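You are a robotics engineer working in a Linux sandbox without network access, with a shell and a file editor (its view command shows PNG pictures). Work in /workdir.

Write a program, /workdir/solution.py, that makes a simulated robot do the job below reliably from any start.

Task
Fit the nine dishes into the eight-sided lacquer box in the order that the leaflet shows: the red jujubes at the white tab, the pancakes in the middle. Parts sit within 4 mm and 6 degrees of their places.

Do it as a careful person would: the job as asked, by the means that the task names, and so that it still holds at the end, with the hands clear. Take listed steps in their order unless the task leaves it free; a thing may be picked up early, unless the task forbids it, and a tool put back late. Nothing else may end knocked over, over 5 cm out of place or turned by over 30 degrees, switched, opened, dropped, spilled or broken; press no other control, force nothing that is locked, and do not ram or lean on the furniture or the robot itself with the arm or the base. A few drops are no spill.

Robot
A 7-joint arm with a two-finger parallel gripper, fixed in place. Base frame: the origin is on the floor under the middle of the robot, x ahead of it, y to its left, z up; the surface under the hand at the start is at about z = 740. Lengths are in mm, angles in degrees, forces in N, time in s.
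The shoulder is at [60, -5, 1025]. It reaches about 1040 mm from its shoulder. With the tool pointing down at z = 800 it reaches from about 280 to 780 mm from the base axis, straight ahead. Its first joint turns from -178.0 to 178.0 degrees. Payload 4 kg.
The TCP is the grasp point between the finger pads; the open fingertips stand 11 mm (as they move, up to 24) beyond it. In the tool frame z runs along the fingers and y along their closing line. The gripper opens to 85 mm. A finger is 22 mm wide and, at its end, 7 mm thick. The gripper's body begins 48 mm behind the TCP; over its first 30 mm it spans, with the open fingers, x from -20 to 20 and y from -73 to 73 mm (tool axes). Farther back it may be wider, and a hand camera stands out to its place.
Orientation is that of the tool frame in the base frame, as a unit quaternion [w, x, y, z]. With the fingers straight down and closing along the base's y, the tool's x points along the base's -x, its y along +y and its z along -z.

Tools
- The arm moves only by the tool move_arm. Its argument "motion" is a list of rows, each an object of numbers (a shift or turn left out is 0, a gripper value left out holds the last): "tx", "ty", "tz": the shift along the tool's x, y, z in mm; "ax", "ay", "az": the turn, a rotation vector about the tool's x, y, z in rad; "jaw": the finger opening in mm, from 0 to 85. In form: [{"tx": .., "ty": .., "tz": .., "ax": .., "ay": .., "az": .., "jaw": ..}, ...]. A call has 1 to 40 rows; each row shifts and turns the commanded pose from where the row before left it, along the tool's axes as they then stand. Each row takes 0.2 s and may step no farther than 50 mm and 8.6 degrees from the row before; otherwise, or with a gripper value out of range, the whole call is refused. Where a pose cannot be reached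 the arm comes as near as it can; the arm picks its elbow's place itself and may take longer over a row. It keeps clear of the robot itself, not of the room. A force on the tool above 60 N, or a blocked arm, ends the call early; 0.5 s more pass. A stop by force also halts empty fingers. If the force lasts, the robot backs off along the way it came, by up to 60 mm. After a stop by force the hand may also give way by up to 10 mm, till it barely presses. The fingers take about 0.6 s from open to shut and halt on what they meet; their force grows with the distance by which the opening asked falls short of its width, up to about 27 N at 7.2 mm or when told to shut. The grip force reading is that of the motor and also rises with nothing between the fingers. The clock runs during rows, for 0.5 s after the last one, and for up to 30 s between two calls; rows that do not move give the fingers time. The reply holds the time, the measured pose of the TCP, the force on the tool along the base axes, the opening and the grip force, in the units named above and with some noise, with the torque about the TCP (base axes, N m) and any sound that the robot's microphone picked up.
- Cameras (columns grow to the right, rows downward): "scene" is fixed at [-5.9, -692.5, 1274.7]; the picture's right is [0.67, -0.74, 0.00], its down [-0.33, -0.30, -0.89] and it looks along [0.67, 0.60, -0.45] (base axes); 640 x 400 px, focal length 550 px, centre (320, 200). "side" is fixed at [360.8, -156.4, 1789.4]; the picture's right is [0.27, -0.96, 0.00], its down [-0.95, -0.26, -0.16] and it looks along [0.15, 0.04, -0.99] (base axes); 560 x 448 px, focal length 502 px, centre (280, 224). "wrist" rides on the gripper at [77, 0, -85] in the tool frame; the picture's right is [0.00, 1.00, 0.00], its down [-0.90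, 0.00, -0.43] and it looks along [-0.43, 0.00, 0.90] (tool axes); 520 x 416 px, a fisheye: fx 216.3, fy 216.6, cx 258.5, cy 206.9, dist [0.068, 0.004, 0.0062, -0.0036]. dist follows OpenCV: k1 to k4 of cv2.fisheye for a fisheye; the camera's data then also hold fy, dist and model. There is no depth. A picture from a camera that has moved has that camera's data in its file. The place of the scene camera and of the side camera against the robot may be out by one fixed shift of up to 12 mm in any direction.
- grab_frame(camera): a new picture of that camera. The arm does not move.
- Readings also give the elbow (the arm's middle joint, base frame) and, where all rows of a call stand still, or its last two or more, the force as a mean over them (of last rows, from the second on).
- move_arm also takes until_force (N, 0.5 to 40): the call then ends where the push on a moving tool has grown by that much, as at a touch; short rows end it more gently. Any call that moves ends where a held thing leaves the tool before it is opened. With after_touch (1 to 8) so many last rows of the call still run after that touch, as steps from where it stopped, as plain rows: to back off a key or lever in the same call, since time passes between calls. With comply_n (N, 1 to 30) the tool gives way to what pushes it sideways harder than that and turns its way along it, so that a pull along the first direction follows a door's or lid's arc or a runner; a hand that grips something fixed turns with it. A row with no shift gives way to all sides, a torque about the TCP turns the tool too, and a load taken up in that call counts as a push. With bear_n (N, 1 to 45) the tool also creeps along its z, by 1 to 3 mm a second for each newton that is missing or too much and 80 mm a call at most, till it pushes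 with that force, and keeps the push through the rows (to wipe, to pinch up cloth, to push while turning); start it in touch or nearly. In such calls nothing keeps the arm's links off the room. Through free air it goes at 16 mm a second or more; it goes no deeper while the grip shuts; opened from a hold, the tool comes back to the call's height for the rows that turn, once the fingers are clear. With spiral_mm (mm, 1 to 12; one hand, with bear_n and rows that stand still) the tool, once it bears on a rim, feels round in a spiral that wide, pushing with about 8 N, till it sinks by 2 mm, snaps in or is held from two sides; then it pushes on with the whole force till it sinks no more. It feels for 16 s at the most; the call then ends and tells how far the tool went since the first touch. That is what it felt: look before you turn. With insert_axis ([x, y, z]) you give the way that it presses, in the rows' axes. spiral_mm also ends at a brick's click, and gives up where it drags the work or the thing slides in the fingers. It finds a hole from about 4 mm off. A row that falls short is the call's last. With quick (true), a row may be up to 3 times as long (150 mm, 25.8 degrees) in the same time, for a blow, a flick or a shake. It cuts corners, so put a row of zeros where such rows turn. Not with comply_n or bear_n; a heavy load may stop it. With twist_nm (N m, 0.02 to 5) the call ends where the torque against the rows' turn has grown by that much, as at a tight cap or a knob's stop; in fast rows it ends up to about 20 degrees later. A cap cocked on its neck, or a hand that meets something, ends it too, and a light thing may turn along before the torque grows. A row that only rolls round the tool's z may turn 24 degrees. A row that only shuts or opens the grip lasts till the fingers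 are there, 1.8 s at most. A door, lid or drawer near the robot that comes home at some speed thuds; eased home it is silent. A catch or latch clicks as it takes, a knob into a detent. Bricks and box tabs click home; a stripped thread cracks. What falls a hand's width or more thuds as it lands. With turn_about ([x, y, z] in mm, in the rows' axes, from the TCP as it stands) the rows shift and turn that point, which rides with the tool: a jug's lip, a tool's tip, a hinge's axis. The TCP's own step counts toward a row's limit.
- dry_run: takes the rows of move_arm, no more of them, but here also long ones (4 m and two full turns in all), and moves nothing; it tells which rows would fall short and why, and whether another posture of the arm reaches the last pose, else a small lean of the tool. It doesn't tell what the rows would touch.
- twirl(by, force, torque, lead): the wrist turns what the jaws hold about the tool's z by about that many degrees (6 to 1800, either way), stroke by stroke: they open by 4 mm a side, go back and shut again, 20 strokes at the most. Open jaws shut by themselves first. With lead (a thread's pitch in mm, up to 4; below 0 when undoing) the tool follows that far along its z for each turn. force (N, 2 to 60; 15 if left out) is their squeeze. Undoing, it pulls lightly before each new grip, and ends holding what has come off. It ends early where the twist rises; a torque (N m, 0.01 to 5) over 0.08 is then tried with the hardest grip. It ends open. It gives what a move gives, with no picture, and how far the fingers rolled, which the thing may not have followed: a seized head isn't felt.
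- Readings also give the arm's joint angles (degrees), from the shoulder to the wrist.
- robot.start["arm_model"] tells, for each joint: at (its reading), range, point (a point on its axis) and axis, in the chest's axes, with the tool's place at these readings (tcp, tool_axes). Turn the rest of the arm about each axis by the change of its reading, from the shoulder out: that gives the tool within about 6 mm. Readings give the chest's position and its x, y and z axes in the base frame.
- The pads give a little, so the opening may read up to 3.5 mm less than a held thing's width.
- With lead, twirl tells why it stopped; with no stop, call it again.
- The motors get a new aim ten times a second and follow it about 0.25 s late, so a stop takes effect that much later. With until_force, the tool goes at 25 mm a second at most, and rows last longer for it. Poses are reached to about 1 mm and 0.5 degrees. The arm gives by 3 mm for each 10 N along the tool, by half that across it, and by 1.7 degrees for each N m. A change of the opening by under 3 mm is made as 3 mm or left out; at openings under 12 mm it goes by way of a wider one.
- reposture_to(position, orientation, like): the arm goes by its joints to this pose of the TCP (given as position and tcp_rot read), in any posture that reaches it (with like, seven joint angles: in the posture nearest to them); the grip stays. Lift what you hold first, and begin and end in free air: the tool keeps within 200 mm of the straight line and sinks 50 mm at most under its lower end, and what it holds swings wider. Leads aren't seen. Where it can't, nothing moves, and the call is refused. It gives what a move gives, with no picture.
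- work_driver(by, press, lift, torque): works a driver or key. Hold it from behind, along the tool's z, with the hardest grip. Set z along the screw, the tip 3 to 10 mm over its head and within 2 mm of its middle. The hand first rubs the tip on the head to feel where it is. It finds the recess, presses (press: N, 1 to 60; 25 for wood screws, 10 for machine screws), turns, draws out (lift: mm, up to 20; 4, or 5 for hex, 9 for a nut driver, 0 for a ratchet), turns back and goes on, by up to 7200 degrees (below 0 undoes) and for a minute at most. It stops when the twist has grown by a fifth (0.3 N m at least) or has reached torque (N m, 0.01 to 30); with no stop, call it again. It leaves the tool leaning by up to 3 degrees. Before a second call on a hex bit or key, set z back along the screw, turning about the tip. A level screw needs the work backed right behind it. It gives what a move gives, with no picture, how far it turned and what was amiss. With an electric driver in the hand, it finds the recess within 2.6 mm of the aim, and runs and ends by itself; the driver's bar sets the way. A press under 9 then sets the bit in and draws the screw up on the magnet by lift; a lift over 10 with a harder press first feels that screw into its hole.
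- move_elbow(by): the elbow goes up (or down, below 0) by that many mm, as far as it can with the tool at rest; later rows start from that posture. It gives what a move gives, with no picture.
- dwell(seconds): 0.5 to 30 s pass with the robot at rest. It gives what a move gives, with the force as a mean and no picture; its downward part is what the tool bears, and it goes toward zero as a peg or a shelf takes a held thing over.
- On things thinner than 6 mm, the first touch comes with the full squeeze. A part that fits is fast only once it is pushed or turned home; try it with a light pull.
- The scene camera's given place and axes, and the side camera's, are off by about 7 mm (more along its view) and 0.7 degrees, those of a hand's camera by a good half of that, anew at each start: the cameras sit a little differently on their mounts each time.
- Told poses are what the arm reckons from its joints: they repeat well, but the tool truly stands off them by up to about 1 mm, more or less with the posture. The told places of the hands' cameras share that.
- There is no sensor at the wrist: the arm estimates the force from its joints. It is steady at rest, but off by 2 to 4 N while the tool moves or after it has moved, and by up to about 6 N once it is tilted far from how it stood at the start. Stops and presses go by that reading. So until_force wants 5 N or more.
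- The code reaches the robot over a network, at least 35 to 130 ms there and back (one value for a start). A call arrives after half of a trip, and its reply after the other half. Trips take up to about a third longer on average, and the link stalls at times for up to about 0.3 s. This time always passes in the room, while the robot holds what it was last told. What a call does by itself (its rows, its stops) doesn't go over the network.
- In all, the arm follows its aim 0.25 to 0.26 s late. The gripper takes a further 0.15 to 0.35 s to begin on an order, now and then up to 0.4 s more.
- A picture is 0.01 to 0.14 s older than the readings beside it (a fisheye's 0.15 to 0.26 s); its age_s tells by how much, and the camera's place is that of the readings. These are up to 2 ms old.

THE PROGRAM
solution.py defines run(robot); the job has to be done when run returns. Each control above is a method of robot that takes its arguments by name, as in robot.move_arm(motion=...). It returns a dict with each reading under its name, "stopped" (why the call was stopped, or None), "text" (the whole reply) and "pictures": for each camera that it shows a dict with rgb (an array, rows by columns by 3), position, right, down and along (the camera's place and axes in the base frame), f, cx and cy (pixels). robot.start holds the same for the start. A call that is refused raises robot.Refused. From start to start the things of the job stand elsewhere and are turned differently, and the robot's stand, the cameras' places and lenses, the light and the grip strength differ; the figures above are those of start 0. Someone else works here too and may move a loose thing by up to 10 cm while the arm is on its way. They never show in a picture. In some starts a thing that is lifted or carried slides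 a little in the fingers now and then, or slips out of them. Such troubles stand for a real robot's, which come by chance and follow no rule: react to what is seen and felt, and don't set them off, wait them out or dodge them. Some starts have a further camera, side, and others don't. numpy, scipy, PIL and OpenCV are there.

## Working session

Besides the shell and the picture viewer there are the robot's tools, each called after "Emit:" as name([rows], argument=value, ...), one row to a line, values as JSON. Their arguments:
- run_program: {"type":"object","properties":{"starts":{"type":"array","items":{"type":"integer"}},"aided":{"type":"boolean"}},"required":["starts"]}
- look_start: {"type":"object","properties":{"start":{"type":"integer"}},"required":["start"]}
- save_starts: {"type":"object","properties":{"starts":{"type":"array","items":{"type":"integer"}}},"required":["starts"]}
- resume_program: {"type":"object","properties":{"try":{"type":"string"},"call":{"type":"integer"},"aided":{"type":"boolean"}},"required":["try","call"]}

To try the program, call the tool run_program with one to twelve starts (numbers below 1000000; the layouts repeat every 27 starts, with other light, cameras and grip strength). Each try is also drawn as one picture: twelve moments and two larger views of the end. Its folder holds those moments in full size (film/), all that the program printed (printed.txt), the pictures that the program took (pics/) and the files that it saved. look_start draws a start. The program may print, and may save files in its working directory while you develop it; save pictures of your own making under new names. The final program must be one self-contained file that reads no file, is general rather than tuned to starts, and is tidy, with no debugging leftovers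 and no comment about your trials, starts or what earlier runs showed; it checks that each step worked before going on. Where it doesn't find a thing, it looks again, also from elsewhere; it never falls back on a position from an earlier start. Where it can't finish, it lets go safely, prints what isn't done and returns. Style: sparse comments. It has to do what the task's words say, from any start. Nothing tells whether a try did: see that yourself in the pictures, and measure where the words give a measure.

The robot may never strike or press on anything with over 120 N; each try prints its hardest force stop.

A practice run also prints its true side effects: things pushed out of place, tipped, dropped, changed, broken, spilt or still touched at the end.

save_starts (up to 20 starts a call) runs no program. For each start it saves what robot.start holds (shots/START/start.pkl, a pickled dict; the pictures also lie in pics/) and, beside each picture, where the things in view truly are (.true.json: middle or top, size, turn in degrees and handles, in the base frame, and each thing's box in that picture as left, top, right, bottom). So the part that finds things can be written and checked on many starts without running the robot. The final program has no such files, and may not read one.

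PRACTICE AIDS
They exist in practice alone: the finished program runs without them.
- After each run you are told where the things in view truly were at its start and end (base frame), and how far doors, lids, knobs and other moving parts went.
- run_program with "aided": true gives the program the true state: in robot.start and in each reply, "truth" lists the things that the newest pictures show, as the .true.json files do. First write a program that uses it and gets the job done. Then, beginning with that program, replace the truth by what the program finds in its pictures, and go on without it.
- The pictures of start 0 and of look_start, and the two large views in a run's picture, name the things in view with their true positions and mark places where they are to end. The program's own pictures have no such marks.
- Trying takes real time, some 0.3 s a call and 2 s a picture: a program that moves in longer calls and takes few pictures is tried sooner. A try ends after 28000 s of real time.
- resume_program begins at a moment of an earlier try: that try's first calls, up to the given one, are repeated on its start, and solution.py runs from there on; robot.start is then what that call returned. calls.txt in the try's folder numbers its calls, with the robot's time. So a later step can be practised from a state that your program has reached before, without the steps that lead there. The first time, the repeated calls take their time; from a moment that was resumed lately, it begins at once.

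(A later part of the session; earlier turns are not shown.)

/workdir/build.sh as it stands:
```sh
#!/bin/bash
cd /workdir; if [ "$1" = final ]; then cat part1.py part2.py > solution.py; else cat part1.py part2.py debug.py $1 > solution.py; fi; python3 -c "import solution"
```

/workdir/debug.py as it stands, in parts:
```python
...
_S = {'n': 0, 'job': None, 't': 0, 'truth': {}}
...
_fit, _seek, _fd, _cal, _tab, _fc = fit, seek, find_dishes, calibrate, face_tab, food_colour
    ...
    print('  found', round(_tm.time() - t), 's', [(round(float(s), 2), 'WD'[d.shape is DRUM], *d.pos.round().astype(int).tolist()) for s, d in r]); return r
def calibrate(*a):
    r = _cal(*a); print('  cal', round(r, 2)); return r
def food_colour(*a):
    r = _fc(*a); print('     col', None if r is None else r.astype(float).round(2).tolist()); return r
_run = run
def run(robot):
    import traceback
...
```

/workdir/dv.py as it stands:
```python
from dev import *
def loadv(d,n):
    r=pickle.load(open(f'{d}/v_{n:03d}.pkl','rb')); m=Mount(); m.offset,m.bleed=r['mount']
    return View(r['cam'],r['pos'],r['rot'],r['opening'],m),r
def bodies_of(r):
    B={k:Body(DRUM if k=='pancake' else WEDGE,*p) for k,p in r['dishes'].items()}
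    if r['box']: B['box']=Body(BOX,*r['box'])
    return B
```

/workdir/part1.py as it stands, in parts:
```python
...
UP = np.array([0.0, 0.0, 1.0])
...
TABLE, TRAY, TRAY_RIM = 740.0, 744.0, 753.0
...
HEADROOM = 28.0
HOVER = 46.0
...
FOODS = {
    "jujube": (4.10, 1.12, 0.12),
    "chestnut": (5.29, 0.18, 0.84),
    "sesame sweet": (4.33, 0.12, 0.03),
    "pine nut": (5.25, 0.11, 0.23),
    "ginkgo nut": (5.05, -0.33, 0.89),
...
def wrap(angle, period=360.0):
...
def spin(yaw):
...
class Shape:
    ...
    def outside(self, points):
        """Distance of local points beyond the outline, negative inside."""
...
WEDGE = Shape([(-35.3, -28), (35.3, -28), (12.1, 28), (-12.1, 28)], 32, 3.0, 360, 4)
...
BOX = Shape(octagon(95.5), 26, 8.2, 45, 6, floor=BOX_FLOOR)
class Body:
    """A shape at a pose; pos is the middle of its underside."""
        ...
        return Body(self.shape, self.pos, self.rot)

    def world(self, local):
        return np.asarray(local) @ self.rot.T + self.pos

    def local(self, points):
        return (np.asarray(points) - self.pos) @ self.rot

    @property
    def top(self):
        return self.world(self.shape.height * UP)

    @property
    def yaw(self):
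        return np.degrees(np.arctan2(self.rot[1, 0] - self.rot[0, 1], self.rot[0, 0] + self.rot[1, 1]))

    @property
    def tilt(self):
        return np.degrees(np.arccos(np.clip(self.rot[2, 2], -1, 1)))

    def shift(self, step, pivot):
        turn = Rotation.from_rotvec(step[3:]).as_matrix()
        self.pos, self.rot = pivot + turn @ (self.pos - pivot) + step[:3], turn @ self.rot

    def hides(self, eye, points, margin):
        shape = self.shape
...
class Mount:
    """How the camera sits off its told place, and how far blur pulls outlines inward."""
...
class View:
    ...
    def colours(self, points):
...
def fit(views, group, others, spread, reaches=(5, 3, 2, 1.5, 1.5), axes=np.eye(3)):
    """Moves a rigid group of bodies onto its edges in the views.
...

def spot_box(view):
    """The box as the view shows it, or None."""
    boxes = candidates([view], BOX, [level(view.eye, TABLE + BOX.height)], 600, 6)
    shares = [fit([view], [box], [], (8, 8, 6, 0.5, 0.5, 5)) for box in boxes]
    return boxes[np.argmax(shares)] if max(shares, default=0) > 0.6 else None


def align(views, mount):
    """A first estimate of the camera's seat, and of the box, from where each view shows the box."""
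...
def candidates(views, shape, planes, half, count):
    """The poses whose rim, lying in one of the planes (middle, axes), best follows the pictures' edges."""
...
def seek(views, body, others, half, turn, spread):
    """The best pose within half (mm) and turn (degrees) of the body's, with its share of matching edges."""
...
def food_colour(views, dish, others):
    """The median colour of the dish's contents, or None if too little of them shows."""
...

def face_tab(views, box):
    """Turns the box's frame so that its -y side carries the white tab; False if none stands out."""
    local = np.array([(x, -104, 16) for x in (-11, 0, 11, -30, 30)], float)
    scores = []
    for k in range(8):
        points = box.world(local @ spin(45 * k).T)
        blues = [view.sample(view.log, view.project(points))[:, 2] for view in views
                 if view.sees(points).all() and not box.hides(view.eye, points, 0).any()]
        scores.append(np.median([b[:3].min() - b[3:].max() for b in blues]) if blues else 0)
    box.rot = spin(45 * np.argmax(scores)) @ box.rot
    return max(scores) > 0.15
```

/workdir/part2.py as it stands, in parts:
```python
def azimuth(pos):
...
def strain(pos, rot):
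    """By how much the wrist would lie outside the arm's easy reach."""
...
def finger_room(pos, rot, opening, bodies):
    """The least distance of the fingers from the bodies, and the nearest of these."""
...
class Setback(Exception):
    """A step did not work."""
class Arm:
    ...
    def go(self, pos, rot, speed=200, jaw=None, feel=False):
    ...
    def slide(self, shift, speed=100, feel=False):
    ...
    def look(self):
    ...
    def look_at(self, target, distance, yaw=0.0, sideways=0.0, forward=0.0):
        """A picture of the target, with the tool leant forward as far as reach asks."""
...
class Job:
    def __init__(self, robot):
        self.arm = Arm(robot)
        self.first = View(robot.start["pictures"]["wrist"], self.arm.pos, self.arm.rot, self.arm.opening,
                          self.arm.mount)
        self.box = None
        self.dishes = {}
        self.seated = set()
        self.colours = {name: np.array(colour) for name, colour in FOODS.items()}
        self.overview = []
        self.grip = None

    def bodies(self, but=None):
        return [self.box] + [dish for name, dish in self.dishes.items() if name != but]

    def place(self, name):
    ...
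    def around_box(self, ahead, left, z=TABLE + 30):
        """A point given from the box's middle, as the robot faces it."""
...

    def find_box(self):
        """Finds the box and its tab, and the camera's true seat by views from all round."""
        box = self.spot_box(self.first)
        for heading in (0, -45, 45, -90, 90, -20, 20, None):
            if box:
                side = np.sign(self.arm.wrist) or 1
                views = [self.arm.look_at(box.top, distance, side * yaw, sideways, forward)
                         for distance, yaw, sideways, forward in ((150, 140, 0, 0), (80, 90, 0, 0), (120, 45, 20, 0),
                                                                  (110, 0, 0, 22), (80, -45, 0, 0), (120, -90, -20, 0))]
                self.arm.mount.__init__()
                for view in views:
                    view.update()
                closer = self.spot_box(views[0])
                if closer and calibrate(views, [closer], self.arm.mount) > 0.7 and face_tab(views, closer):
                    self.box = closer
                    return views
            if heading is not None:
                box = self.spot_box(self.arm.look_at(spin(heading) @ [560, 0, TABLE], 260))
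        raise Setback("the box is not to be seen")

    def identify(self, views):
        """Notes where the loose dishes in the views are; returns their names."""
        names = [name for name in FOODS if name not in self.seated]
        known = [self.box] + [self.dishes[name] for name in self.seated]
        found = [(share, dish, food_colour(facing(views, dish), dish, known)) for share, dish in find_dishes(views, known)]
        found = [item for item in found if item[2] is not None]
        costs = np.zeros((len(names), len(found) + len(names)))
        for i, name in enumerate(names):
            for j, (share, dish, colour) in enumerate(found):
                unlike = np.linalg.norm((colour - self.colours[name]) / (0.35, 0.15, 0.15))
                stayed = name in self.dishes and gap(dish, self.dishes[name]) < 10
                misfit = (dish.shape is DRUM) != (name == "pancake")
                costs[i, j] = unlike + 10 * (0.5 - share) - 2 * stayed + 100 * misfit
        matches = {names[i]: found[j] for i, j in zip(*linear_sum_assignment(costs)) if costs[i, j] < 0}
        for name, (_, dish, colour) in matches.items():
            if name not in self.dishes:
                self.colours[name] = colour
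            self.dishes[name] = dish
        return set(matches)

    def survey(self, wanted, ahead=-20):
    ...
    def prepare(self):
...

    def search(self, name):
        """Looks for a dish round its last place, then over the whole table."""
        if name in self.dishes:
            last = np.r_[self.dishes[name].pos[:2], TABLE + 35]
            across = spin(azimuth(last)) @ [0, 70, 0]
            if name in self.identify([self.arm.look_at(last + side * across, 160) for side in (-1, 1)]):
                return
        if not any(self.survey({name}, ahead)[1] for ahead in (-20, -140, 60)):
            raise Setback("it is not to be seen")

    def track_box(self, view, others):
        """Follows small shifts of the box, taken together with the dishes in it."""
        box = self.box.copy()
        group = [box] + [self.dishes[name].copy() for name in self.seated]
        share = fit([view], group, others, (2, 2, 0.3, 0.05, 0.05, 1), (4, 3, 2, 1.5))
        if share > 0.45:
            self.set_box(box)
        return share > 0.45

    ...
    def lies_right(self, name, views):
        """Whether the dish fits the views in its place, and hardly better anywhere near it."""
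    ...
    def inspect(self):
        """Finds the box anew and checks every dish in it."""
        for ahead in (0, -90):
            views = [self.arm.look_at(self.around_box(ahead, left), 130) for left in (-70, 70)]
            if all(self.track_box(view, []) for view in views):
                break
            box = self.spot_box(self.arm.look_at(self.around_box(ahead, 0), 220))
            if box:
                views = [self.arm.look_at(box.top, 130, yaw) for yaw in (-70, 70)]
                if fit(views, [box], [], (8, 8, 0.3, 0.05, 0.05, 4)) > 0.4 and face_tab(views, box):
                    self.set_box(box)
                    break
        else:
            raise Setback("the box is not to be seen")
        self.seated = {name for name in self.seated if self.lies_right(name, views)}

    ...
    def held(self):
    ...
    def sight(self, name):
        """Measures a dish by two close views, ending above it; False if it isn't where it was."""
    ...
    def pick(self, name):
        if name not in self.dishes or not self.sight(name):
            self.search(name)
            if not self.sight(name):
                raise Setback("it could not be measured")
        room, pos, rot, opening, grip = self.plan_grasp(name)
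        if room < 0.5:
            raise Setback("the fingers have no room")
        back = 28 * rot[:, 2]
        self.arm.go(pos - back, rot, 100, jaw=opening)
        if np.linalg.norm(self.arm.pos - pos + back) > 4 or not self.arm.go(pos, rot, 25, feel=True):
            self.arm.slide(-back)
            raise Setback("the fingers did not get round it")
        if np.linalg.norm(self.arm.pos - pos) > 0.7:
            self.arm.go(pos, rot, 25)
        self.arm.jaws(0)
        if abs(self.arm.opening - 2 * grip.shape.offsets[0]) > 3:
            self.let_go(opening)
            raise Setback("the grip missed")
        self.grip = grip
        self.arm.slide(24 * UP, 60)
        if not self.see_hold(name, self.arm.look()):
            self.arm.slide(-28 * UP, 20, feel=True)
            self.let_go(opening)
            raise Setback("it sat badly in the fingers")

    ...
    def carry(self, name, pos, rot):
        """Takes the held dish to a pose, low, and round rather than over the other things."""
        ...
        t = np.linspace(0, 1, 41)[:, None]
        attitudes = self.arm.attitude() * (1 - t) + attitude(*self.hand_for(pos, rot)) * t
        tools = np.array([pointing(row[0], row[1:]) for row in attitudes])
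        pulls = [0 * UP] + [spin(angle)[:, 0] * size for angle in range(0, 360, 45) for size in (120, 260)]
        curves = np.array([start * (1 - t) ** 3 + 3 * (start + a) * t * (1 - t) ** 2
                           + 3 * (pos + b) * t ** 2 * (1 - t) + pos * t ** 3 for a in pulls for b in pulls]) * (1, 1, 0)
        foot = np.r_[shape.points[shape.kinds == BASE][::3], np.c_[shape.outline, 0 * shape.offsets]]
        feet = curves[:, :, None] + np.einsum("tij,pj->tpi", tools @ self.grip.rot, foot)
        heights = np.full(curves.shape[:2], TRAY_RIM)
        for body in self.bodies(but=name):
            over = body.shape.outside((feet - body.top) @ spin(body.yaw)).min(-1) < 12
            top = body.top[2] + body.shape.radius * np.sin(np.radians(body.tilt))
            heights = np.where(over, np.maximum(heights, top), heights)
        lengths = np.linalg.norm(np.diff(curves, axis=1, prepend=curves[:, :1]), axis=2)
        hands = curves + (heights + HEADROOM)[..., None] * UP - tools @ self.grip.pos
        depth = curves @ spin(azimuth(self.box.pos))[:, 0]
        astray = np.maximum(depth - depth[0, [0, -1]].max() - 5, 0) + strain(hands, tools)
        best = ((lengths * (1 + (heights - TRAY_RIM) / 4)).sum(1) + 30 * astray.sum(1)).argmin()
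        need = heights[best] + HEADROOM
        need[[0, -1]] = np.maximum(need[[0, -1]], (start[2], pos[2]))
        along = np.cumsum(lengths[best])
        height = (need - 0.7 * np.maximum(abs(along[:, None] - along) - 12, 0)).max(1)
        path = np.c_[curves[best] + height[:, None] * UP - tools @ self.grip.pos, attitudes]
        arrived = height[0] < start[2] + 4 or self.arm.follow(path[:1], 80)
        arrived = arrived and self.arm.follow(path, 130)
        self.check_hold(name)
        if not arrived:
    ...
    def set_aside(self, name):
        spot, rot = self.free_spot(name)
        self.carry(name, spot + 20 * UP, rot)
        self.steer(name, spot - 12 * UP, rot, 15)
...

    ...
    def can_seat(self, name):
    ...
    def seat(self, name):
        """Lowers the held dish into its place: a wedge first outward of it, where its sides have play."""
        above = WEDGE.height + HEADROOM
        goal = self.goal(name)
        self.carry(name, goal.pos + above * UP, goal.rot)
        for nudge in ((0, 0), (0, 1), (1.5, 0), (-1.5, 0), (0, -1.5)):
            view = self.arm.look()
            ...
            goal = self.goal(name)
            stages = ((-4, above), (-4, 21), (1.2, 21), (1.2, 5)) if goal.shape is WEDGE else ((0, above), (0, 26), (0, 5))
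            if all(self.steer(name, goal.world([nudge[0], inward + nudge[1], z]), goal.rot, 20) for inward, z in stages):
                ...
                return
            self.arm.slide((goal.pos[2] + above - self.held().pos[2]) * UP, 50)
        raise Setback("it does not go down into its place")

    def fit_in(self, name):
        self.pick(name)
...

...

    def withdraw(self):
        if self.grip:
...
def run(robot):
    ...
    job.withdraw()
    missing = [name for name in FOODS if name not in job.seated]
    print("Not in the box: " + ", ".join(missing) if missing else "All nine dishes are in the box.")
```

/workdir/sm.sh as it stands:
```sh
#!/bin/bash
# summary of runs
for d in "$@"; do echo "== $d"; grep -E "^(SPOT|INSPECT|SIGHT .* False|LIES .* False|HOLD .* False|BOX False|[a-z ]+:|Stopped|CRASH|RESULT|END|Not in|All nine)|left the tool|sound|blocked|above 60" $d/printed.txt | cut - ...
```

```bash
cd /workdir; python3 - <<'E'
s=open('part1.py').read()
s=s.replace('''def face_tab(''','''def unlike(colour, wanted):
    return np.inf if colour is None else np.linalg.norm((colour - wanted) / (0.45, 0.15, 0.15))


def find_fallen(views, last, colour, others):
    """The dish of this colour near its last place, at any height and leaning any way, or None."""
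    shape, planes = last.shape, []
    for lean in np.mgrid[-42:43:14, -42:43:14, 0:1].reshape(3, -1).T:
        axes = Rotation.from_rotvec(lean, degrees=True).as_matrix()
        if axes[2, 2] > 0.7:
            spare = 45 * np.linalg.norm(axes[:2, 2]) / axes[2, 2]
            planes += [(np.r_[last.top[:2], TABLE + shape.height + z], axes) for z in np.arange(-spare, 50 + spare, 6)]
    results = []
    for guess in candidates(views, shape, planes, 112, 600):
        if guess.lowest < TABLE - 8 or unlike(food_colour(views, guess, []), colour) > 3.5:
            continue
        share = fit(views, [guess], others, (4, 4, 5, 8, 8, 6), (4, 3, 2, 1.5, 1.5))
        results.append((share - unlike(food_colour(views, guess, others), colour) / 20, guess))
        if len(results) == 40:
            break
    score, dish = max(results, key=lambda result: result[0], default=(0, None))
    return dish if score > 0.35 else None


def face_tab(''')
s=s.replace('''    @property
    def yaw(self):''','''    @property
    def lowest(self):
        return self.world(self.shape.points)[:, 2].min()

    @property
    def highest(self):
        return self.world(self.shape.points)[:, 2].max()

    @property
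    def yaw(self):''')
open('part1.py','w').write(s)

s=open('part2.py').read()
old=s[s.index("    def spot_box"):s.index("    def identify")]
new='''    def find_box(self):
        """Finds the box and its tab, and the camera's true seat by views from all round."""
        box = spot_box(self.first)
        for heading in (0, -40, -80, -40, 0, 40, 80, 40, 0):
            if box:
                side, middle = np.sign(self.arm.wrist) or 1, np.r_[box.pos[:2], TABLE + BOX.height]
                views = [self.arm.look_at(middle, distance, side * yaw, sideways, forward)
                         for distance, yaw, sideways, forward in ((150, 140, 0, 0), (80, 90, 0, 0), (120, 45, 20, 0),
                                                                  (110, 0, 0, 22), (80, -45, 0, 0), (120, -90, -20, 0))]
                box = align(views, self.arm.mount)
                if box and calibrate(views, [box], self.arm.mount) > 0.75 and face_tab(views, box):
                    self.box = box
                    return views
                self.arm.mount = Mount()
            box = spot_box(self.arm.look_at(spin(heading) @ [560, 0, TABLE], 260))
        raise Setback("the box is not to be seen")

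'''
s=s.replace(old,new)
s=s.replace("box = self.spot_box(self.arm.look_at(self.around_box(ahead, 0), 220))","box = spot_box(self.arm.look_at(self.around_box(ahead, 0), 220))")
s=s.replace("unlike = np.linalg.norm((colour - self.colours[name]) / (0.35, 0.15, 0.15))\n                stayed","stayed")
s=s.replace("costs[i, j] = unlike + 10","costs[i, j] = unlike(colour, self.colours[name]) + 10")

old=s[s.index("    def search"):s.index("    def track_box")]
new='''    def search(self, name):
        """Looks for a dish round its last place, then over the whole table."""
        if name in self.dishes:
            last = np.r_[self.dishes[name].pos[:2], TABLE + 40]
            views = [self.arm.look_at(last + spin(azimuth(last) + side) @ [65, 0, 0], 120) for side in (-60, -135, 135, 60)]
            fallen = name in self.fallen and find_fallen(views, self.dishes[name], self.colours[name], self.bodies(but=name))
            if fallen:
                self.dishes[name] = fallen
            if fallen or name in self.identify(views):
                return
        if not any(self.survey({name}, ahead)[1] for ahead in (-20, -140, 60)):
            raise Setback("it is not to be seen")

'''
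s=s.replace(old,new)
s=s.replace('''        self.grip = None

    def bodies''','''        self.grip = None
        self.fallen = set()
        self.urgent = []

    def bodies''')
s=s.replace('''        if name not in self.dishes or not self.sight(name):
            self.search(name)''','''        if name not in self.dishes or name in self.fallen or not self.sight(name):
            self.search(name)''')
s=s.replace('''        if room < 0.5:
            raise Setback("the fingers have no room")
''','''        if room < 0.5:
            blocker = finger_room(pos, rot, opening, self.bodies(but=name))[1]
            self.urgent += [other for other, dish in self.dishes.items() if dish is blocker]
            raise Setback("the fingers have no room")
''')
s=s.replace('''        self.grip = grip
        self.arm.slide(24 * UP, 60)
''','''        self.grip = grip
        self.fallen.discard(name)
        self.arm.slide((TRAY_RIM - TRAY + HEADROOM) * UP, 60)
''')
s=s.replace("self.arm.slide(-28 * UP, 20, feel=True)","self.arm.go(pos, rot, 20, feel=True)")
s=s.replace('''            self.grip = None
            raise Setback("it slipped out")''','''            self.grip = None
            self.fallen.add(name)
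            self.urgent.append(name)
            raise Setback("it slipped out")''')
old=s[s.index("        heights = np.full(curves.shape[:2], TRAY_RIM)"):s.index("        need[[0, -1]]")]
new='''        heights = np.full(curves.shape[:2], TRAY_RIM + HEADROOM)
        for body in self.bodies(but=name):
            beside = body.shape.outside((feet - body.top * (1, 1, 0)) @ spin(body.yaw)).min(-1)
            heights = np.maximum(heights, np.select([beside < -2, beside < 12], body.highest + np.r_[HEADROOM, 12]))
        lengths = np.linalg.norm(np.diff(curves, axis=1, prepend=curves[:, :1]), axis=2)
        hands = curves + heights[..., None] * UP - tools @ self.grip.pos
        depth = curves @ spin(azimuth(self.box.pos))[:, 0]
        astray = np.maximum(depth - depth[0, [0, -1]].max() - 5, 0) + strain(hands, tools)
        best = ((lengths * (1 + (heights - heights.min()) / 4)).sum(1) + 30 * astray.sum(1)).argmin()
        need = heights[best] + start[2] - self.held().lowest
'''
s=s.replace(old,new)
s=s.replace("above = WEDGE.height + HEADROOM\n        goal","goal").replace("above * UP","HOVER * UP").replace("(-4, above)","(-4, HOVER)").replace("(0, above)","(0, HOVER)").replace("+ above - self","+ HOVER - self")
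s=s.replace("self.carry(name, spot + 20 * UP, rot)","self.carry(name, spot + HEADROOM * UP, rot)")
old=s[s.index("    def fit_in"):s.index("    def withdraw")]
new='''    def waiting(self):
        return [name for name in FOODS if name not in self.seated]

    def handle(self, name):
        """Takes a dish and seats it if its turn has come and the grasp allows; else sets it aside."""
        self.seated.discard(name)
        self.pick(name)
        if name != self.waiting()[0] or not self.can_seat(name):
            self.set_aside(name)
            return
        self.seat(name)
        self.seated.add(name)
        self.dishes[name] = self.place(name)
        self.arm.slide(35 * UP)
        view = self.arm.look()
        if not (self.track_box(view, []) and self.lies_right(name, [view]) and self.waiting()):
            self.inspect()

    def work(self):
        self.prepare()
        tries, name = dict.fromkeys(FOODS, 0), None
        while self.waiting():
            if not self.grip:
                name = self.urgent.pop() if self.urgent else self.waiting()[0]
            tries[name] += 1
            if tries[name] > 14:
                raise Setback(f"the {name} dish would not go in")
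            try:
                if self.grip:
                    self.set_aside(name)
                    self.inspect()
                else:
                    self.handle(name)
            except Setback as setback:
                print(f"{name}: {setback}")

'''
s=s.replace(old,new)
s=s.replace('''    missing = [name for name in FOODS if name not in job.seated]
''','''    missing = job.waiting()
''')
s=s.replace("        names = [name for name in FOODS if name not in self.seated]\n","        names = self.waiting()\n")
open('part2.py','w').write(s)

s=open('debug.py').read()
s=s.replace("def calibrate(*a):",'''_ff = find_fallen
def find_fallen(views, last, *a):
    _S['q'] = 1; t = _tm.time(); r = _ff(views, last, *a); _S['q'] = 0
    n = [k for k, d in _S['job'].dishes.items() if d is last][0]; T = _S['truth'].get(n + ' dish')
    print('FALLEN', n, [v.n for v in views], round(_tm.time() - t), 's', r and f"{(r.pos + r.top) / 2} y{r.yaw:.0f} t{r.tilt:.0f}", 'true', T and (T['centre'], T['yaw'], T['tilt'])); return r
def calibrate(*a):''')
s=s.replace("    r = _fc(*a); print('     col', None if r is None else r.astype(float).round(2).tolist()); return r","    r = _fc(*a)\n    if not _S.get('q'): print('     col', None if r is None else r.astype(float).round(2).tolist())\n    return r")
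open('debug.py','w').write(s)
E
cat > inject.py <<'E'

_run2 = run
def run(robot):
    rng = np.random.default_rng(int(abs(robot.start['position'][0]) * 1000 + robot.start['pictures']['wrist']['rgb'].sum()) % 2 ** 31)
    class Proxy:
        start, Refused, grab_frame = robot.start, robot.Refused, robot.grab_frame
        drops = 0
        def grab_frame(self, **k): return robot.grab_frame(**k)
        def move_arm(self, motion, **k):
            job = _S['job']
            if job.grip and self.drops < 9 and 'jaw' not in motion[0]:
                moving = [i for i, r in enumerate(motion) if 'tz' in r]
                p = 0.02 if 'until_force' not in k else 0.03
                hit = [i for i in moving if rng.random() < p]
                if hit and job.held().pos[2] > 765:
                    i = max(hit[0] - 2, 0); self.drops += 1
                    rows = [dict(r) for r in motion[:i + 4]]; rows[i]['jaw'] = job.arm.opening + 8
                    r = robot.move_arm(motion=rows, **k)
                    r = robot.move_arm(motion=[{'jaw': 0.0}, {'tx': 0.0}])
                    print('INJECT', np.array(r['position']) - [*job.box.pos[:2], 0], r['width'])
                    r['stopped'] = 'injected: the held thing left the tool'
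                    return r
            return robot.move_arm(motion=motion, **k)
    _run2(Proxy())
E
sed -i 's/^(SPOT|/^(FALLEN|INJECT|SPOT|/; s/"^(SPOT|/"^(FALLEN|INJECT|SPOT|/' sm.sh; ./build.sh inject.py
```

```text
(no output)
```

Emit:
run_program(starts=[10,20,5,7], aided=true)

```text
start 10: the program ran to its end; ended at 540 s after 375 calls; force stops 0; side effects: none; picture: runs/013_start10/film.png
truly, at the start (base frame, mm): eight-sided lacquer box middle [611.0, 7.0, 753.0], turned -91.0 degrees; jujube dish middle [671.0, -179.0, 760.0], turned -169.0 degrees; chestnut dish middle [668.0, 193.0, 760.0], turned -130.0 degrees; sesame sweet dish middle [532.0, 203.0, 760.0], turned -15.0 degrees; pine nut dish middle [511.0, -181.0, 760.0], turned 71.0 degrees; ginkgo nut dish middle [691.0, 316.0, 760.0], turned -107.0 degrees; persimmon dish middle [513.0, -351.0, 760.0], turned -99.0 degrees; walnut dish middle [688.0, -330.0, 760.0], turned 91.0 degrees; rice puff dish middle [541.0, 319.0, 760.0], turned 75.0 degrees; pancake dish middle [592.0, -265.0, 767.0], turned -79.0 degrees; grey feast tray middle [592.0, -265.0, 746.0], turned -89.0 degrees
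truly, at the end (base frame, mm): eight-sided lacquer box middle [611.0, 7.0, 753.0], turned -92.0 degrees; jujube dish middle [560.0, 9.0, 768.0], turned -91.0 degrees; chestnut dish middle [576.0, -34.0, 768.0], turned -46.0 degrees; sesame sweet dish middle [617.0, -53.0, 768.0], turned -2.0 degrees; pine nut dish middle [659.0, -36.0, 768.0], turned 43.0 degrees; ginkgo nut dish middle [678.0, 4.0, 768.0], turned 88.0 degrees; persimmon dish middle [662.0, 47.0, 768.0], turned 133.0 degrees; walnut dish middle [622.0, 66.0, 768.0], turned 178.0 degrees; rice puff dish middle [579.0, 50.0, 768.0], turned -137.0 degrees; pancake dish middle [618.0, 7.0, 775.0], turned -47.0 degrees; cream feast tray middle [605.0, 256.0, 746.0], turned -95.0 degrees; platter leaflet middle [871.0, 17.0, 873.0], turned -91.0 degrees; grey feast tray middle [592.0, -265.0, 746.0], turned -89.0 degrees
ame sweet True
     fit 0.69 [679.7   3.7 752.2] y88.1 t0.0
     seek 0.71 d [ 0.  -0.4  0.2] 0.1 tilt 0.0
     col [5.02, -0.33, 0.92]
LIES ginkgo nut True
     fit 0.72 [618.7   6.4 752. ] y-91.7 t0.0
     seek 0.79 d [-0.2 -1.2  0.2] 0.8 tilt 0.0
     col [5.5, 0.05, 0.06]
LIES pancake True
INSPECT 9
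   mv t538 [564.8  69.1 920.    7.8  -0.    0.1] err[ 0.1 -0.2  0.4 -0.   0.  -0.2] F[-0.8 -0.2  1.3] w85.3 j[-30  84 -16]  
All nine dishes are in the box.
   mv t539 [564.8   5.7 916.    0.6   0.   -0. ] err[-0.4 -0.2 -0.7  0.   0.2  0. ] F[-0.6 -0.3  0.4] w85.3 j[-28  85 -14]  
   look 111
   mv t540 [564.4   5.5 916.3   0.7   0.2   0. ] err[ 0.2  0.   0.6  0.1 -0.   0. ] F[-1.4  1.6  1.1] w85.3 j[-28  85 -14]  
RESULT OK [1. 1. 0.] [0.2 0.5 0.8 0.5 0.7 0.2 1.  0.3 1. ]
END 540.5 111
                                                                                                                                                                                                                                                                                                                                                                                                                                                                                                                                                                                                                                                                                                                                                                                                                                                                                                                                                                                                                                                                                                                                                                                                                                                                                                                                                                                                                                                                                                                                                                                                                                                                                                                                                                     .

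start 20: the program ran to its end; ended at 1335 s after 641 calls; force stops 0; side effects: none; picture: runs/013_start20/film.png
truly, at the start (base frame, mm): eight-sided lacquer box middle [595.0, 57.0, 753.0], turned -92.0 degrees; jujube dish middle [655.0, -128.0, 760.0], turned -167.0 degrees; chestnut dish middle [668.0, 247.0, 760.0], turned -125.0 degrees; sesame sweet dish middle [532.0, 247.0, 760.0], turned -10.0 degrees; pine nut dish middle [495.0, -138.0, 760.0], turned 73.0 degrees; ginkgo nut dish middle [668.0, 363.0, 760.0], turned -70.0 degrees; persimmon dish middle [506.0, -308.0, 760.0], turned -97.0 degrees; walnut dish middle [665.0, -298.0, 760.0], turned -72.0 degrees; rice puff dish middle [532.0, 363.0, 760.0], turned 80.0 degrees; pancake dish middle [580.0, -218.0, 767.0], turned -77.0 degrees; cream feast tray middle [600.0, 305.0, 746.0], turned -90.0 degrees
truly, at the end (base frame, mm): eight-sided lacquer box middle [595.0, 57.0, 753.0], turned -92.0 degrees; jujube dish middle [543.0, 59.0, 768.0], turned -91.0 degrees; chestnut dish middle [559.0, 16.0, 768.0], turned -47.0 degrees; sesame sweet dish middle [599.0, -3.0, 768.0], turned -2.0 degrees; pine nut dish middle [642.0, 13.0, 768.0], turned 43.0 degrees; ginkgo nut dish middle [693.0, 150.0, 762.0], turned 152.0 degrees; persimmon dish middle [506.0, -308.0, 760.0], turned -97.0 degrees; walnut dish middle [665.0, -298.0, 760.0], turned -72.0 degrees; rice puff dish middle [532.0, 363.0, 760.0], turned 80.0 degrees; pancake dish middle [580.0, -218.0, 767.0], turned -77.0 degrees; cream feast tray middle [600.0, 305.0, 746.0], turned -90.0 degrees; grey feast tray middle [580.0, -218.0, 746.0], turned -87.0 degrees; platter leaflet middle [873.0, 107.0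, 873.0], turned -89.0 degrees
 743.9] y-71.8 t0.1 [4.48, 0.36, 0.33] 
      rice puff [532.  362.4 743. ] y79.8 t0.2 [5.03, 0.38, -0.24] 
      pancake [ 580.1 -218.8  744.7] y14.4 t0.3 [5.56, -0.0, -0.0]
ginkgo nut: it is not to be seen
Stopped: the ginkgo nut dish would not go in
   mv t1331 [584.3 339.3 960.6  32.8   0.3  -0.2] err[-0.1  0.  -0.2 -0.   0.   0. ] F[2.  1.1 2.2] w84.8 j[-34  48 -13]  
Not in the box: ginkgo nut, persimmon, walnut, rice puff, pancake
   mv t1334 [547.5  49.9 916.    5.8   0.   -0. ] err[0.6 0.2 0.6 0.1 0.  0. ] F[2.7 0.9 0.2] w84.8 j[-32  88 -16]  
   look 270
   mv t1335 [548.1  50.1 917.6   6.    0.   -0. ] err[ 0.   0.2 -1.1  0.1  0.   0. ] F[2.7 0.9 0.2] w84.8 j[-32  88 -16]  
RESULT FAIL [428.6 143.   90. ] [  1.1   1.    2.1   1.4 100.4 428.6 418.1 265.  275.8]
END 1335.3 270
                                                                                                                                                                                                                                                                                                                                                                                                                                                                                                                                                                                                                                                                                                                                                                                                                                                                                                                                                                                                                                                                                                                                                                                                                                                                                                                                                                                                                                                                                                                                                                                                                                    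                                                                                                                                 .

start 5: the program ran to its end; ended at 582 s after 387 calls; force stops 0; side effects: none; picture: runs/013_start5/film.png
truly, at the start (base frame, mm): eight-sided lacquer box middle [467.0, -472.0, 753.0], turned -135.0 degrees; jujube dish middle [372.0, -653.0, 760.0], turned 142.0 degrees; chestnut dish middle [647.0, -368.0, 760.0], turned -170.0 degrees; sesame sweet dish middle [551.0, -272.0, 760.0], turned -55.0 degrees; pine nut dish middle [264.0, -535.0, 760.0], turned 22.0 degrees; ginkgo nut dish middle [731.0, -306.0, 760.0], turned 98.0 degrees; persimmon dish middle [138.0, -650.0, 760.0], turned -148.0 degrees; walnut dish middle [224.0, -747.0, 760.0], turned 31.0 degrees; rice puff dish middle [633.0, -190.0, 760.0], turned 35.0 degrees; pancake dish middle [255.0, -652.0, 767.0], turned -128.0 degrees; cream feast tray middle [640.0, -279.0, 746.0], turned -135.0 degrees
truly, at the end (base frame, mm): eight-sided lacquer box middle [467.0, -472.0, 753.0], turned -135.0 degrees; jujube dish middle [431.0, -435.0, 768.0], turned -135.0 degrees; chestnut dish middle [413.0, -477.0, 768.0], turned -90.0 degrees; sesame sweet dish middle [430.0, -519.0, 768.0], turned -45.0 degrees; pine nut dish middle [472.0, -536.0, 768.0], turned 0.0 degrees; ginkgo nut dish middle [513.0, -520.0, 768.0], turned 45.0 degrees; persimmon dish middle [532.0, -478.0, 768.0], turned 90.0 degrees; walnut dish middle [515.0, -437.0, 768.0], turned 135.0 degrees; rice puff dish middle [474.0, -418.0, 768.0], turned 179.0 degrees; pancake dish middle [472.0, -478.0, 775.0], turned -91.0 degrees; platter leaflet middle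 [645.0, -641.0, 873.0], turned -134.0 degrees; cream feast tray middle [640.0, -279.0, 746.0], turned -135.0 degrees; grey feast tray middle [255.0, -652.0, 746.0], turned -138.0 degrees
.72 [ 431.2 -435.5  752.1] y-134.7 t0.0
     seek 0.74 d [ 1.4 -0.  -0.2] 0.7 tilt 0.0
     col [4.36, 1.07, 0.12]
LIES jujube True
     fit 0.82 [ 472.6 -477.9  752.7] y-135.9 t0.0
     seek 0.81 d [ 0.4 -0.2  0.6] -0.2 tilt 0.0
     col [5.56, 0.0, 0.0]
LIES pancake True
INSPECT 9
   mv t579 [ 486.  -394.7  920.   -42.7   -0.2   -0.2] err[-0.3  0.   0.   0.   0.1 -0. ] F[ 1.  -1.3 -0.3] w85.3 j[-13  67  -6]  
All nine dishes are in the box.
   mv t580 [ 436.9 -436.2  916.   -49.2    0.    -0. ] err[-0.6 -0.1 -0.1  0.1 -0.2 -0.1] F[ 0.3 -0.7  0.4] w85.3 j[-11  69  -5]  
   look 112
   mv t582 [ 436.3 -436.3  916.9  -49.    -0.2   -0.1] err[ 0.   0.3  0.3 -0.   0.   0. ] F[ 0.3 -0.7  0.5] w85.3 j[-11  68  -5]  
RESULT OK [1.5 1.  0. ] [0.9 0.9 1.  0.9 1.5 0.5 1.2 1.5 0.7]
END 581.5 112
                                                                                                                                                                                                                                                                                                                                                                                                                                                                                                                                                                                                                                                                                                                                                                                                                                                                                                                                                                                                                                                                                                                                                                                                                                                                                                                                                                                                                                                                       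                                                                                                                                                                                                                                                                                              .

start 7: the program ran to its end; ended at 569 s after 380 calls; force stops 0; side effects: none; picture: runs/013_start7/film.png
truly, at the start (base frame, mm): eight-sided lacquer box middle [517.0, -413.0, 753.0], turned -135.0 degrees; jujube dish middle [421.0, -596.0, 760.0], turned 150.0 degrees; chestnut dish middle [682.0, -333.0, 760.0], turned -170.0 degrees; sesame sweet dish middle [586.0, -237.0, 760.0], turned -55.0 degrees; pine nut dish middle [298.0, -494.0, 760.0], turned 30.0 degrees; ginkgo nut dish middle [757.0, -240.0, 760.0], turned -115.0 degrees; persimmon dish middle [189.0, -625.0, 760.0], turned -140.0 degrees; walnut dish middle [273.0, -707.0, 760.0], turned -118.0 degrees; rice puff dish middle [668.0, -155.0, 760.0], turned 35.0 degrees; pancake dish middle [305.0, -610.0, 767.0], turned -120.0 degrees; cream feast tray middle [675.0, -244.0, 746.0], turned -135.0 degrees
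truly, at the end (base frame, mm): eight-sided lacquer box middle [517.0, -413.0, 753.0], turned -135.0 degrees; jujube dish middle [481.0, -377.0, 768.0], turned -135.0 degrees; chestnut dish middle [464.0, -418.0, 768.0], turned -90.0 degrees; sesame sweet dish middle [481.0, -459.0, 768.0], turned -46.0 degrees; pine nut dish middle [523.0, -478.0, 768.0], turned 0.0 degrees; ginkgo nut dish middle [564.0, -461.0, 768.0], turned 45.0 degrees; persimmon dish middle [582.0, -420.0, 768.0], turned 90.0 degrees; walnut dish middle [565.0, -377.0, 768.0], turned 135.0 degrees; rice puff dish middle [523.0, -360.0, 768.0], turned 180.0 degrees; pancake dish middle [524.0, -419.0, 775.0], turned -90.0 degrees; cream feast tray middle [675.0, -244.0, 746.0], turned -135.0 degrees; platter leaflet middle [718.0, -584.0, 873.0], turned -136.0 degrees; grey feast tray middle [305.0, -610.0, 746.0], turned -130.0 degrees
rue
     fit 0.63 [ 464.  -418.9  752.1] y-90.7 t0.0
     seek 0.62 d [ 0.2  0.  -0. ] -1.2 tilt 0.0
     col [5.06, 0.23, 1.01]
LIES chestnut True
     fit 0.82 [ 565.2 -377.1  752. ] y134.9 t0.0
     seek 0.82 d [0.4 0.2 0. ] 0.1 tilt 0.0
     col [4.23, 0.37, 0.29]
LIES walnut True
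INSPECT 9
   mv t567 [ 525.6 -335.8  920.   -36.    -0.1    0.1] err[ 0.3 -0.7  0.1 -0.1  0.   0. ] F[ 0.4 -1.4 -1.6] w85.1 j[-10  68  -5]  
All nine dishes are in the box.
   mv t568 [ 482.6 -382.3  916.   -42.1    0.    -0. ] err[0.2 0.4 0.3 0.2 0.3 0.1] F[-0.8 -0.8  0.2] w85.1 j[-9 70 -4]  
   look 117
   mv t569 [ 482.8 -381.9  917.3  -41.9    0.3    0.1] err[ 0.1 -0.2 -0.2 -0.   0.   0. ] F[-0.8 -1.5 -0.4] w85.1 j[-9 70 -4]  
RESULT OK [1.4 1.  0. ] [0.1 0.7 1.4 0.5 0.7 1.4 0.6 0.5 1.4]
END 569.4 117
                                                                                                                                                                                                                                                                                                                                                                                                                                                                                                                                                                                                                                                                                                                                                                                                                                                                                                                                                                                                                                                                                                                                                                                                                                                                                                                                                                                                                                                                                                                                                                                                                                                                                                                                                                     .
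```

```bash
cd /workdir; sed -i 's/|left the tool|sound/|row.*left the tool|sound/' sm.sh; N=34 ./sm.sh runs/013_* | grep -v "slipped out"
```

```text
== runs/013_start10
INJECT [-136.1  -60.6  817.4] 0.0
FALLEN jujube [14, 15, 16, 17] 11 s [506.8 -81.6 756.6] y-111 t1 true ([507.0, -81.0, 756.0], -111.0, 0)
INJECT [-68.9 -13.8 831.1] 0.0
FALLEN jujube [21, 22, 23, 24] 7 s [521.1 -75.1 757.7] y-107 t3 true ([520.0, -75.0, 756.0], -107.0, 0)
SPOT jujube [439.6 -56.2 744. ]
SIGHT chestnut False [668.4 192.5 743.3] y-129.7 t0.6
INJECT [-43.  -40.3 793.3] 56.2
INJECT [ -1.6 -63.2 813.3] 0.0
FALLEN sesame sweet [49, 50, 51, 52] 7 s [619.2 -51.1 768.1] y-1 t7 true ([618.0, -49.0, 768.0], 0.0, 0)
INJECT [-171.3 -254.6  817.3] 0.0
FALLEN persimmon [71, 72, 73, 74] 10 s [ 475.9 -301.5  765.8] y-109 t12 true ([476.0, -301.0, 765.0], -109.0, 12)
INJECT [ 58.  -21.3 850. ] 0.0
FALLEN walnut [83, 84, 85, 86] 6 s [712.9 -85.2 755.7] y102 t2 true ([713.0, -84.0, 756.0], 102.0, 0)
INJECT [-80.7 210.7 817.4] 0.0
FALLEN rice puff [95, 96, 97, 98] 8 s [537.1 290.3 760.1] y79 t1 true ([537.0, 291.0, 760.0], 79.0, 0)
INSPECT 9
All nine dishes are in the box.
RESULT OK [1. 1. 0.] [0.2 0.5 0.8 0.5 0.7 0.2 1.  0.3 1. ]
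END 540.5 111
== runs/013_start20
INJECT [-149.6  -20.   817.6] 0.0
FALLEN jujube [14, 15, 16, 17] 11 s [489.7 -24.7 755.5] y-123 t0 true ([490.0, -23.0, 756.0], -122.0, 0)
INJECT [-64.1   2.8 817. ] 0.0
FALLEN jujube [22, 23, 24, 25] 7 s [555.7  61.3 763. ] y-101 t1 true ([556.0, 62.0, 768.0], -101.0, 0)
SPOT jujube [435.7 118.6 744. ]
INJECT [-165.9   63.5  795.7] 0.0
   mv t129 [437.  118.7 840.   78.2   0.9  -0.6] err[ -1.7  -0.8 -14.5   0.    0.1   0.1] F[2.1 0.1 0.3] w0.0 j[-20 115  46]  stopped in row 3: the held thing left the to
FALLEN jujube [29, 30, 31, 32] 7 s [439.6 112.5 755.7] y-102 t1 true ([440.0, 113.0, 756.0], -102.0, 0)
INJECT [ 19.9   9.7 832.4] 0.0
FALLEN chestnut [41, 42, 43, 44] 7 s [608.9  98.3 766. ] y-104 t0 true ([609.0, 99.0, 768.0], -104.0, 0)
INJECT [ 42.  -46.3 817.9] 0.0
FALLEN pine nut [59, 60, 61, 62] 9 s [640.4  17.3 766.8] y41 t2 true ([641.0, 19.0, 768.0], 41.0, 0)
INJECT [ 63.7  99.7 832. ] 0.0
FALLEN ginkgo nut [71, 72, 73, 74] 8 s [658.3 169.4 765.2] y-134 t21 true ([659.0, 171.0, 765.0], -137.0, 22)
INJECT [ 56.4  94.6 839.7] 0.0
FALLEN ginkgo nut [78, 79, 80, 81] 6 s None true ([693.0, 150.0, 762.0], 152.0, 90)
ginkgo nut: it is not to be seen
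FALLEN ginkgo nut [94, 95, 96, 97] 6 s None true ([693.0, 150.0, 762.0], 152.0, 90)
ginkgo nut: it is not to be seen
FALLEN ginkgo nut [110, 111, 112, 113] 5 s None true ([693.0, 150.0, 762.0], 152.0, 90)
ginkgo nut: it is not to be seen
FALLEN ginkgo nut [126, 127, 128, 129] 5 s None true ([693.0, 150.0, 762.0], 152.0, 90)
ginkgo nut: it is not to be seen
FALLEN ginkgo nut [142, 143, 144, 145] 6 s None true ([693.0, 150.0, 762.0], 152.0, 90)
ginkgo nut: it is not to be seen
FALLEN ginkgo nut [158, 159, 160, 161] 5 s None true ([693.0, 150.0, 762.0], 152.0, 90)
ginkgo nut: it is not to be seen
== runs/013_start5
INJECT [-120.6  -75.1  824.8] 0.0
FALLEN jujube [14, 15, 16, 17] 8 s [ 359.3 -599.9  763.4] y-168 t12 true ([359.0, -599.0, 764.0], -168.0, 12)
INJECT [-91.1  28.4 835.5] 0.0
FALLEN jujube [21, 22, 23, 24] 7 s [ 355.4 -518.   764.7] y-157 t6 true ([354.0, -519.0, 765.0], -157.0, 14)
INJECT [ -0.5 -63.8 817.1] 0.0
FALLEN pine nut [44, 45, 46, 47] 8 s [ 474.1 -528.4  765.5] y1 t2 true ([475.0, -528.0, 768.0], 1.0, 0)
INJECT [ 63.2   0.6 811.5] 0.0
FALLEN persimmon [62, 63, 64, 65] 9 s [ 522.8 -477.8  768.1] y91 t5 true ([522.0, -476.0, 768.0], 90.0, 0)
SPOT persimmon [ 400.7 -302.6  744. ]
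INJECT [-72.5 179.  802.5] 0.0
FALLEN persimmon [69, 70, 71, 72] 9 s [ 404.6 -300.9  756.2] y75 t0 true ([404.0, -301.0, 756.0], 75.0, 0)
SPOT walnut [ 118.7 -466.   744. ]
INJECT [-277.    72.7  818.1] 0.0
FALLEN walnut [84, 85, 86, 87] 7 s [ 130.7 -427.4  755.6] y45 t2 true ([131.0, -427.0, 756.0], 45.0, 0)
INJECT [ 10.9 149.  817. ] 0.0
FALLEN rice puff [96, 97, 98, 99] 7 s [ 514.  -297.6  766.3] y80 t9 true ([514.0, -297.0, 767.0], 80.0, 10)
INSPECT 9
All nine dishes are in the box.
RESULT OK [1.5 1.  0. ] [0.9 0.9 1.  0.9 1.5 0.5 1.2 1.5 0.7]
END 581.5 112
== runs/013_start7
INJECT [-100.8   86.2  828.7] 0.0
FALLEN jujube [14, 15, 16, 17] 10 s [ 387.6 -378.7  755.4] y-162 t1 true ([388.0, -378.0, 756.0], -162.0, 0)
SIGHT chestnut False [ 682.4 -333.2  743.7] y-169.7 t0.7
INJECT [-41.7 -40.2 796.2] 56.1
INJECT [ -0.7 -63.3 835.4] 0.0
FALLEN pine nut [44, 45, 46, 47] 7 s [ 523.2 -475.8  767. ] y-1 t3 true ([523.0, -475.0, 768.0], -1.0, 0)
INJECT [209.6 147.2 819.6] 0.0
FALLEN ginkgo nut [57, 58, 59, 60] 9 s [ 753.4 -265.1  759.3] y-171 t0 true ([753.0, -265.0, 760.0], -170.0, 0)
INJECT [  9.5 109.2 830.1] 0.0
FALLEN persimmon [69, 70, 71, 72] 10 s [ 457.4 -300.2  757. ] y136 t0 true ([457.0, -300.0, 756.0], 136.0, 0)
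INJECT [ 59.1   0.2 835.7] 0.0
FALLEN persimmon [76, 77, 78, 79] 8 s [ 611.9 -385.7  782.3] y92 t0 true ([612.0, -385.0, 782.0], 93.0, 0)
INJECT [ 63.8  -2.1 836.8] 0.0
FALLEN persimmon [84, 85, 86, 87] 7 s [ 582.5 -418.3  769.2] y90 t7 true ([580.0, -417.0, 768.0], 88.0, 0)
INJECT [-250.5  -54.7  825.2] 0.0
FALLEN walnut [96, 97, 98, 99] 7 s [ 238.6 -543.4  760.5] y-135 t2 true ([239.0, -543.0, 760.0], -134.0, 0)
INSPECT 9
All nine dishes are in the box.
RESULT OK [1.4 1.  0. ] [0.1 0.7 1.4 0.5 0.7 1.4 0.6 0.5 1.4]
END 569.4 117
```

```bash
cd /workdir; cat > t9.py <<'E'
from dv import *
import re
def cases(dirs,tag='SIGHT'):
    for d in dirs:
        looks=[]
        for l in open(d+'/printed.txt'):
            m=re.match(r'\s+look (\d+)',l)
            if m: looks.append(int(m[1]))
            m=re.match(tag+r' ([a-z ]+) (True|False)',l)
            if m: yield d,m[1],m[2],looks[-2:]
def err(b,t): 
    c=(b.pos+b.top)/2-t['centre']; return f"{np.round(c,1)} y{wrap(b.yaw-t['yaw'],b.shape.period):.1f} t{b.tilt:.0f}"
if __name__=='__main__':
  for d,name,ok,ns in cases(sys.argv[1:]):
    L=[loadv(d,n) for n in ns]; r=L[-1][1]; vs=[v for v,_ in L]; B=bodies_of(r); t=r['truth'][name+' dish']
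    if t['tilt']==0 and t['foot_top_z'][0]<746 and ok=='True': continue
    O=[b for k,b in B.items() if k!=name]
    sh,b=seek(vs,B[name],O,8,15,(4,4,4,3,3,6))
    u=Body(b.shape,b.top-b.shape.height*UP,spin(b.yaw)); su=fit(vs,[u],O,(2,2,2,.05,.05,2),(3,2,1.5))
    print(d[-7:],ns,name[:6],ok,'z',t['foot_top_z'][0],'t',t['tilt'],f'| {sh:.2f}',err(b,t),f'| {su:.2f}',err(u,t))
E
python3 t9.py runs/013_*
```

```text
start10 [33, 34] chestn False z 744.0 t 0 | 0.45 [ 53.1 -30.6  -2.4] y-0.6 t5 | 0.34 [ 53.1 -30.6  -2.7] y0.1 t0
start10 [53, 54] sesame True z 752.0 t 0 | 0.81 [1.  0.  1.2] y-0.1 t1 | 0.83 [1.1 0.2 1.6] y-0.4 t0
start10 [75, 76] persim True z 742.0 t 12 | 0.83 [ 0.3 -0.3  0.8] y0.1 t12 | 0.37 [3.8 1.1 3.6] y-0.5 t0
start20 [26, 27] jujube True z 752.0 t 0 | 0.57 [ 0.1 -1.6 -5.4] y-0.4 t2 | 0.53 [-0.9 -0.4 -2.8] y-0.4 t0
start20 [45, 46] chestn True z 752.0 t 0 | 0.62 [-1.7 -1.7 -1.2] y0.3 t1 | 0.62 [-1.6 -1.6 -1.3] y0.1 t0
start20 [63, 64] pine n True z 752.0 t 0 | 0.66 [-0.2 -1.3  0.8] y0.0 t2 | 0.61 [ 0.3 -1.2  1.4] y0.1 t0
start20 [75, 76] ginkgo True z 733.0 t 22 | 0.70 [-0.7 -1.4 -0.2] y2.3 t22 | 0.51 [-1.5 -5.  -1. ] y5.3 t0
_start5 [18, 19] jujube True z 739.0 t 12 | 0.86 [ 0.2 -0.8  0.2] y-0.2 t12 | 0.52 [-2.5 -1.3 -2.6] y1.8 t0
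_start5 [25, 26] jujube True z 739.0 t 14 | 0.73 [1.  1.2 1.5] y1.3 t10 | 0.60 [2.8 2.3 2.8] y-0.3 t0
_start5 [48, 49] pine n True z 752.0 t 0 | 0.80 [ 0.3 -0.3  0.6] y0.5 t2 | 0.76 [ 0.3 -0.4  0.4] y0.8 t0
_start5 [66, 67] persim True z 752.0 t 0 | 0.74 [ 0.4 -2.1  1.3] y-0.3 t4 | 0.74 [ 0.6 -2.6  1.4] y0.2 t0
_start5 [100, 101] rice p True z 743.0 t 10 | 0.96 [ 0.2 -0.5 -0.4] y-0.3 t10 | 0.50 [ 1.5  0.4 -1. ] y-0.4 t0
_start7 [23, 24] chestn False z 744.0 t 0 | 0.44 [ 40.3 -36.3   0.4] y2.0 t2 | 0.44 [ 40.7 -36.1   0.9] y2.1 t0
_start7 [48, 49] pine n True z 752.0 t 0 | 0.61 [ 0.7 -1.   0.1] y-0.1 t3 | 0.60 [ 1.3 -0.2  1.4] y0.3 t0
_start7 [80, 81] persim True z 766.0 t 0 | 0.86 [-0.4 -0.7  0.2] y-0.8 t1 | 0.86 [-0.5 -0.7  0.3] y-0.7 t0
_start7 [88, 89] persim True z 752.0 t 0 | 0.76 [0.2 0.1 0.7] y-0.7 t3 | 0.74 [-0.3 -0.3  1.1] y-0.1 t0
```

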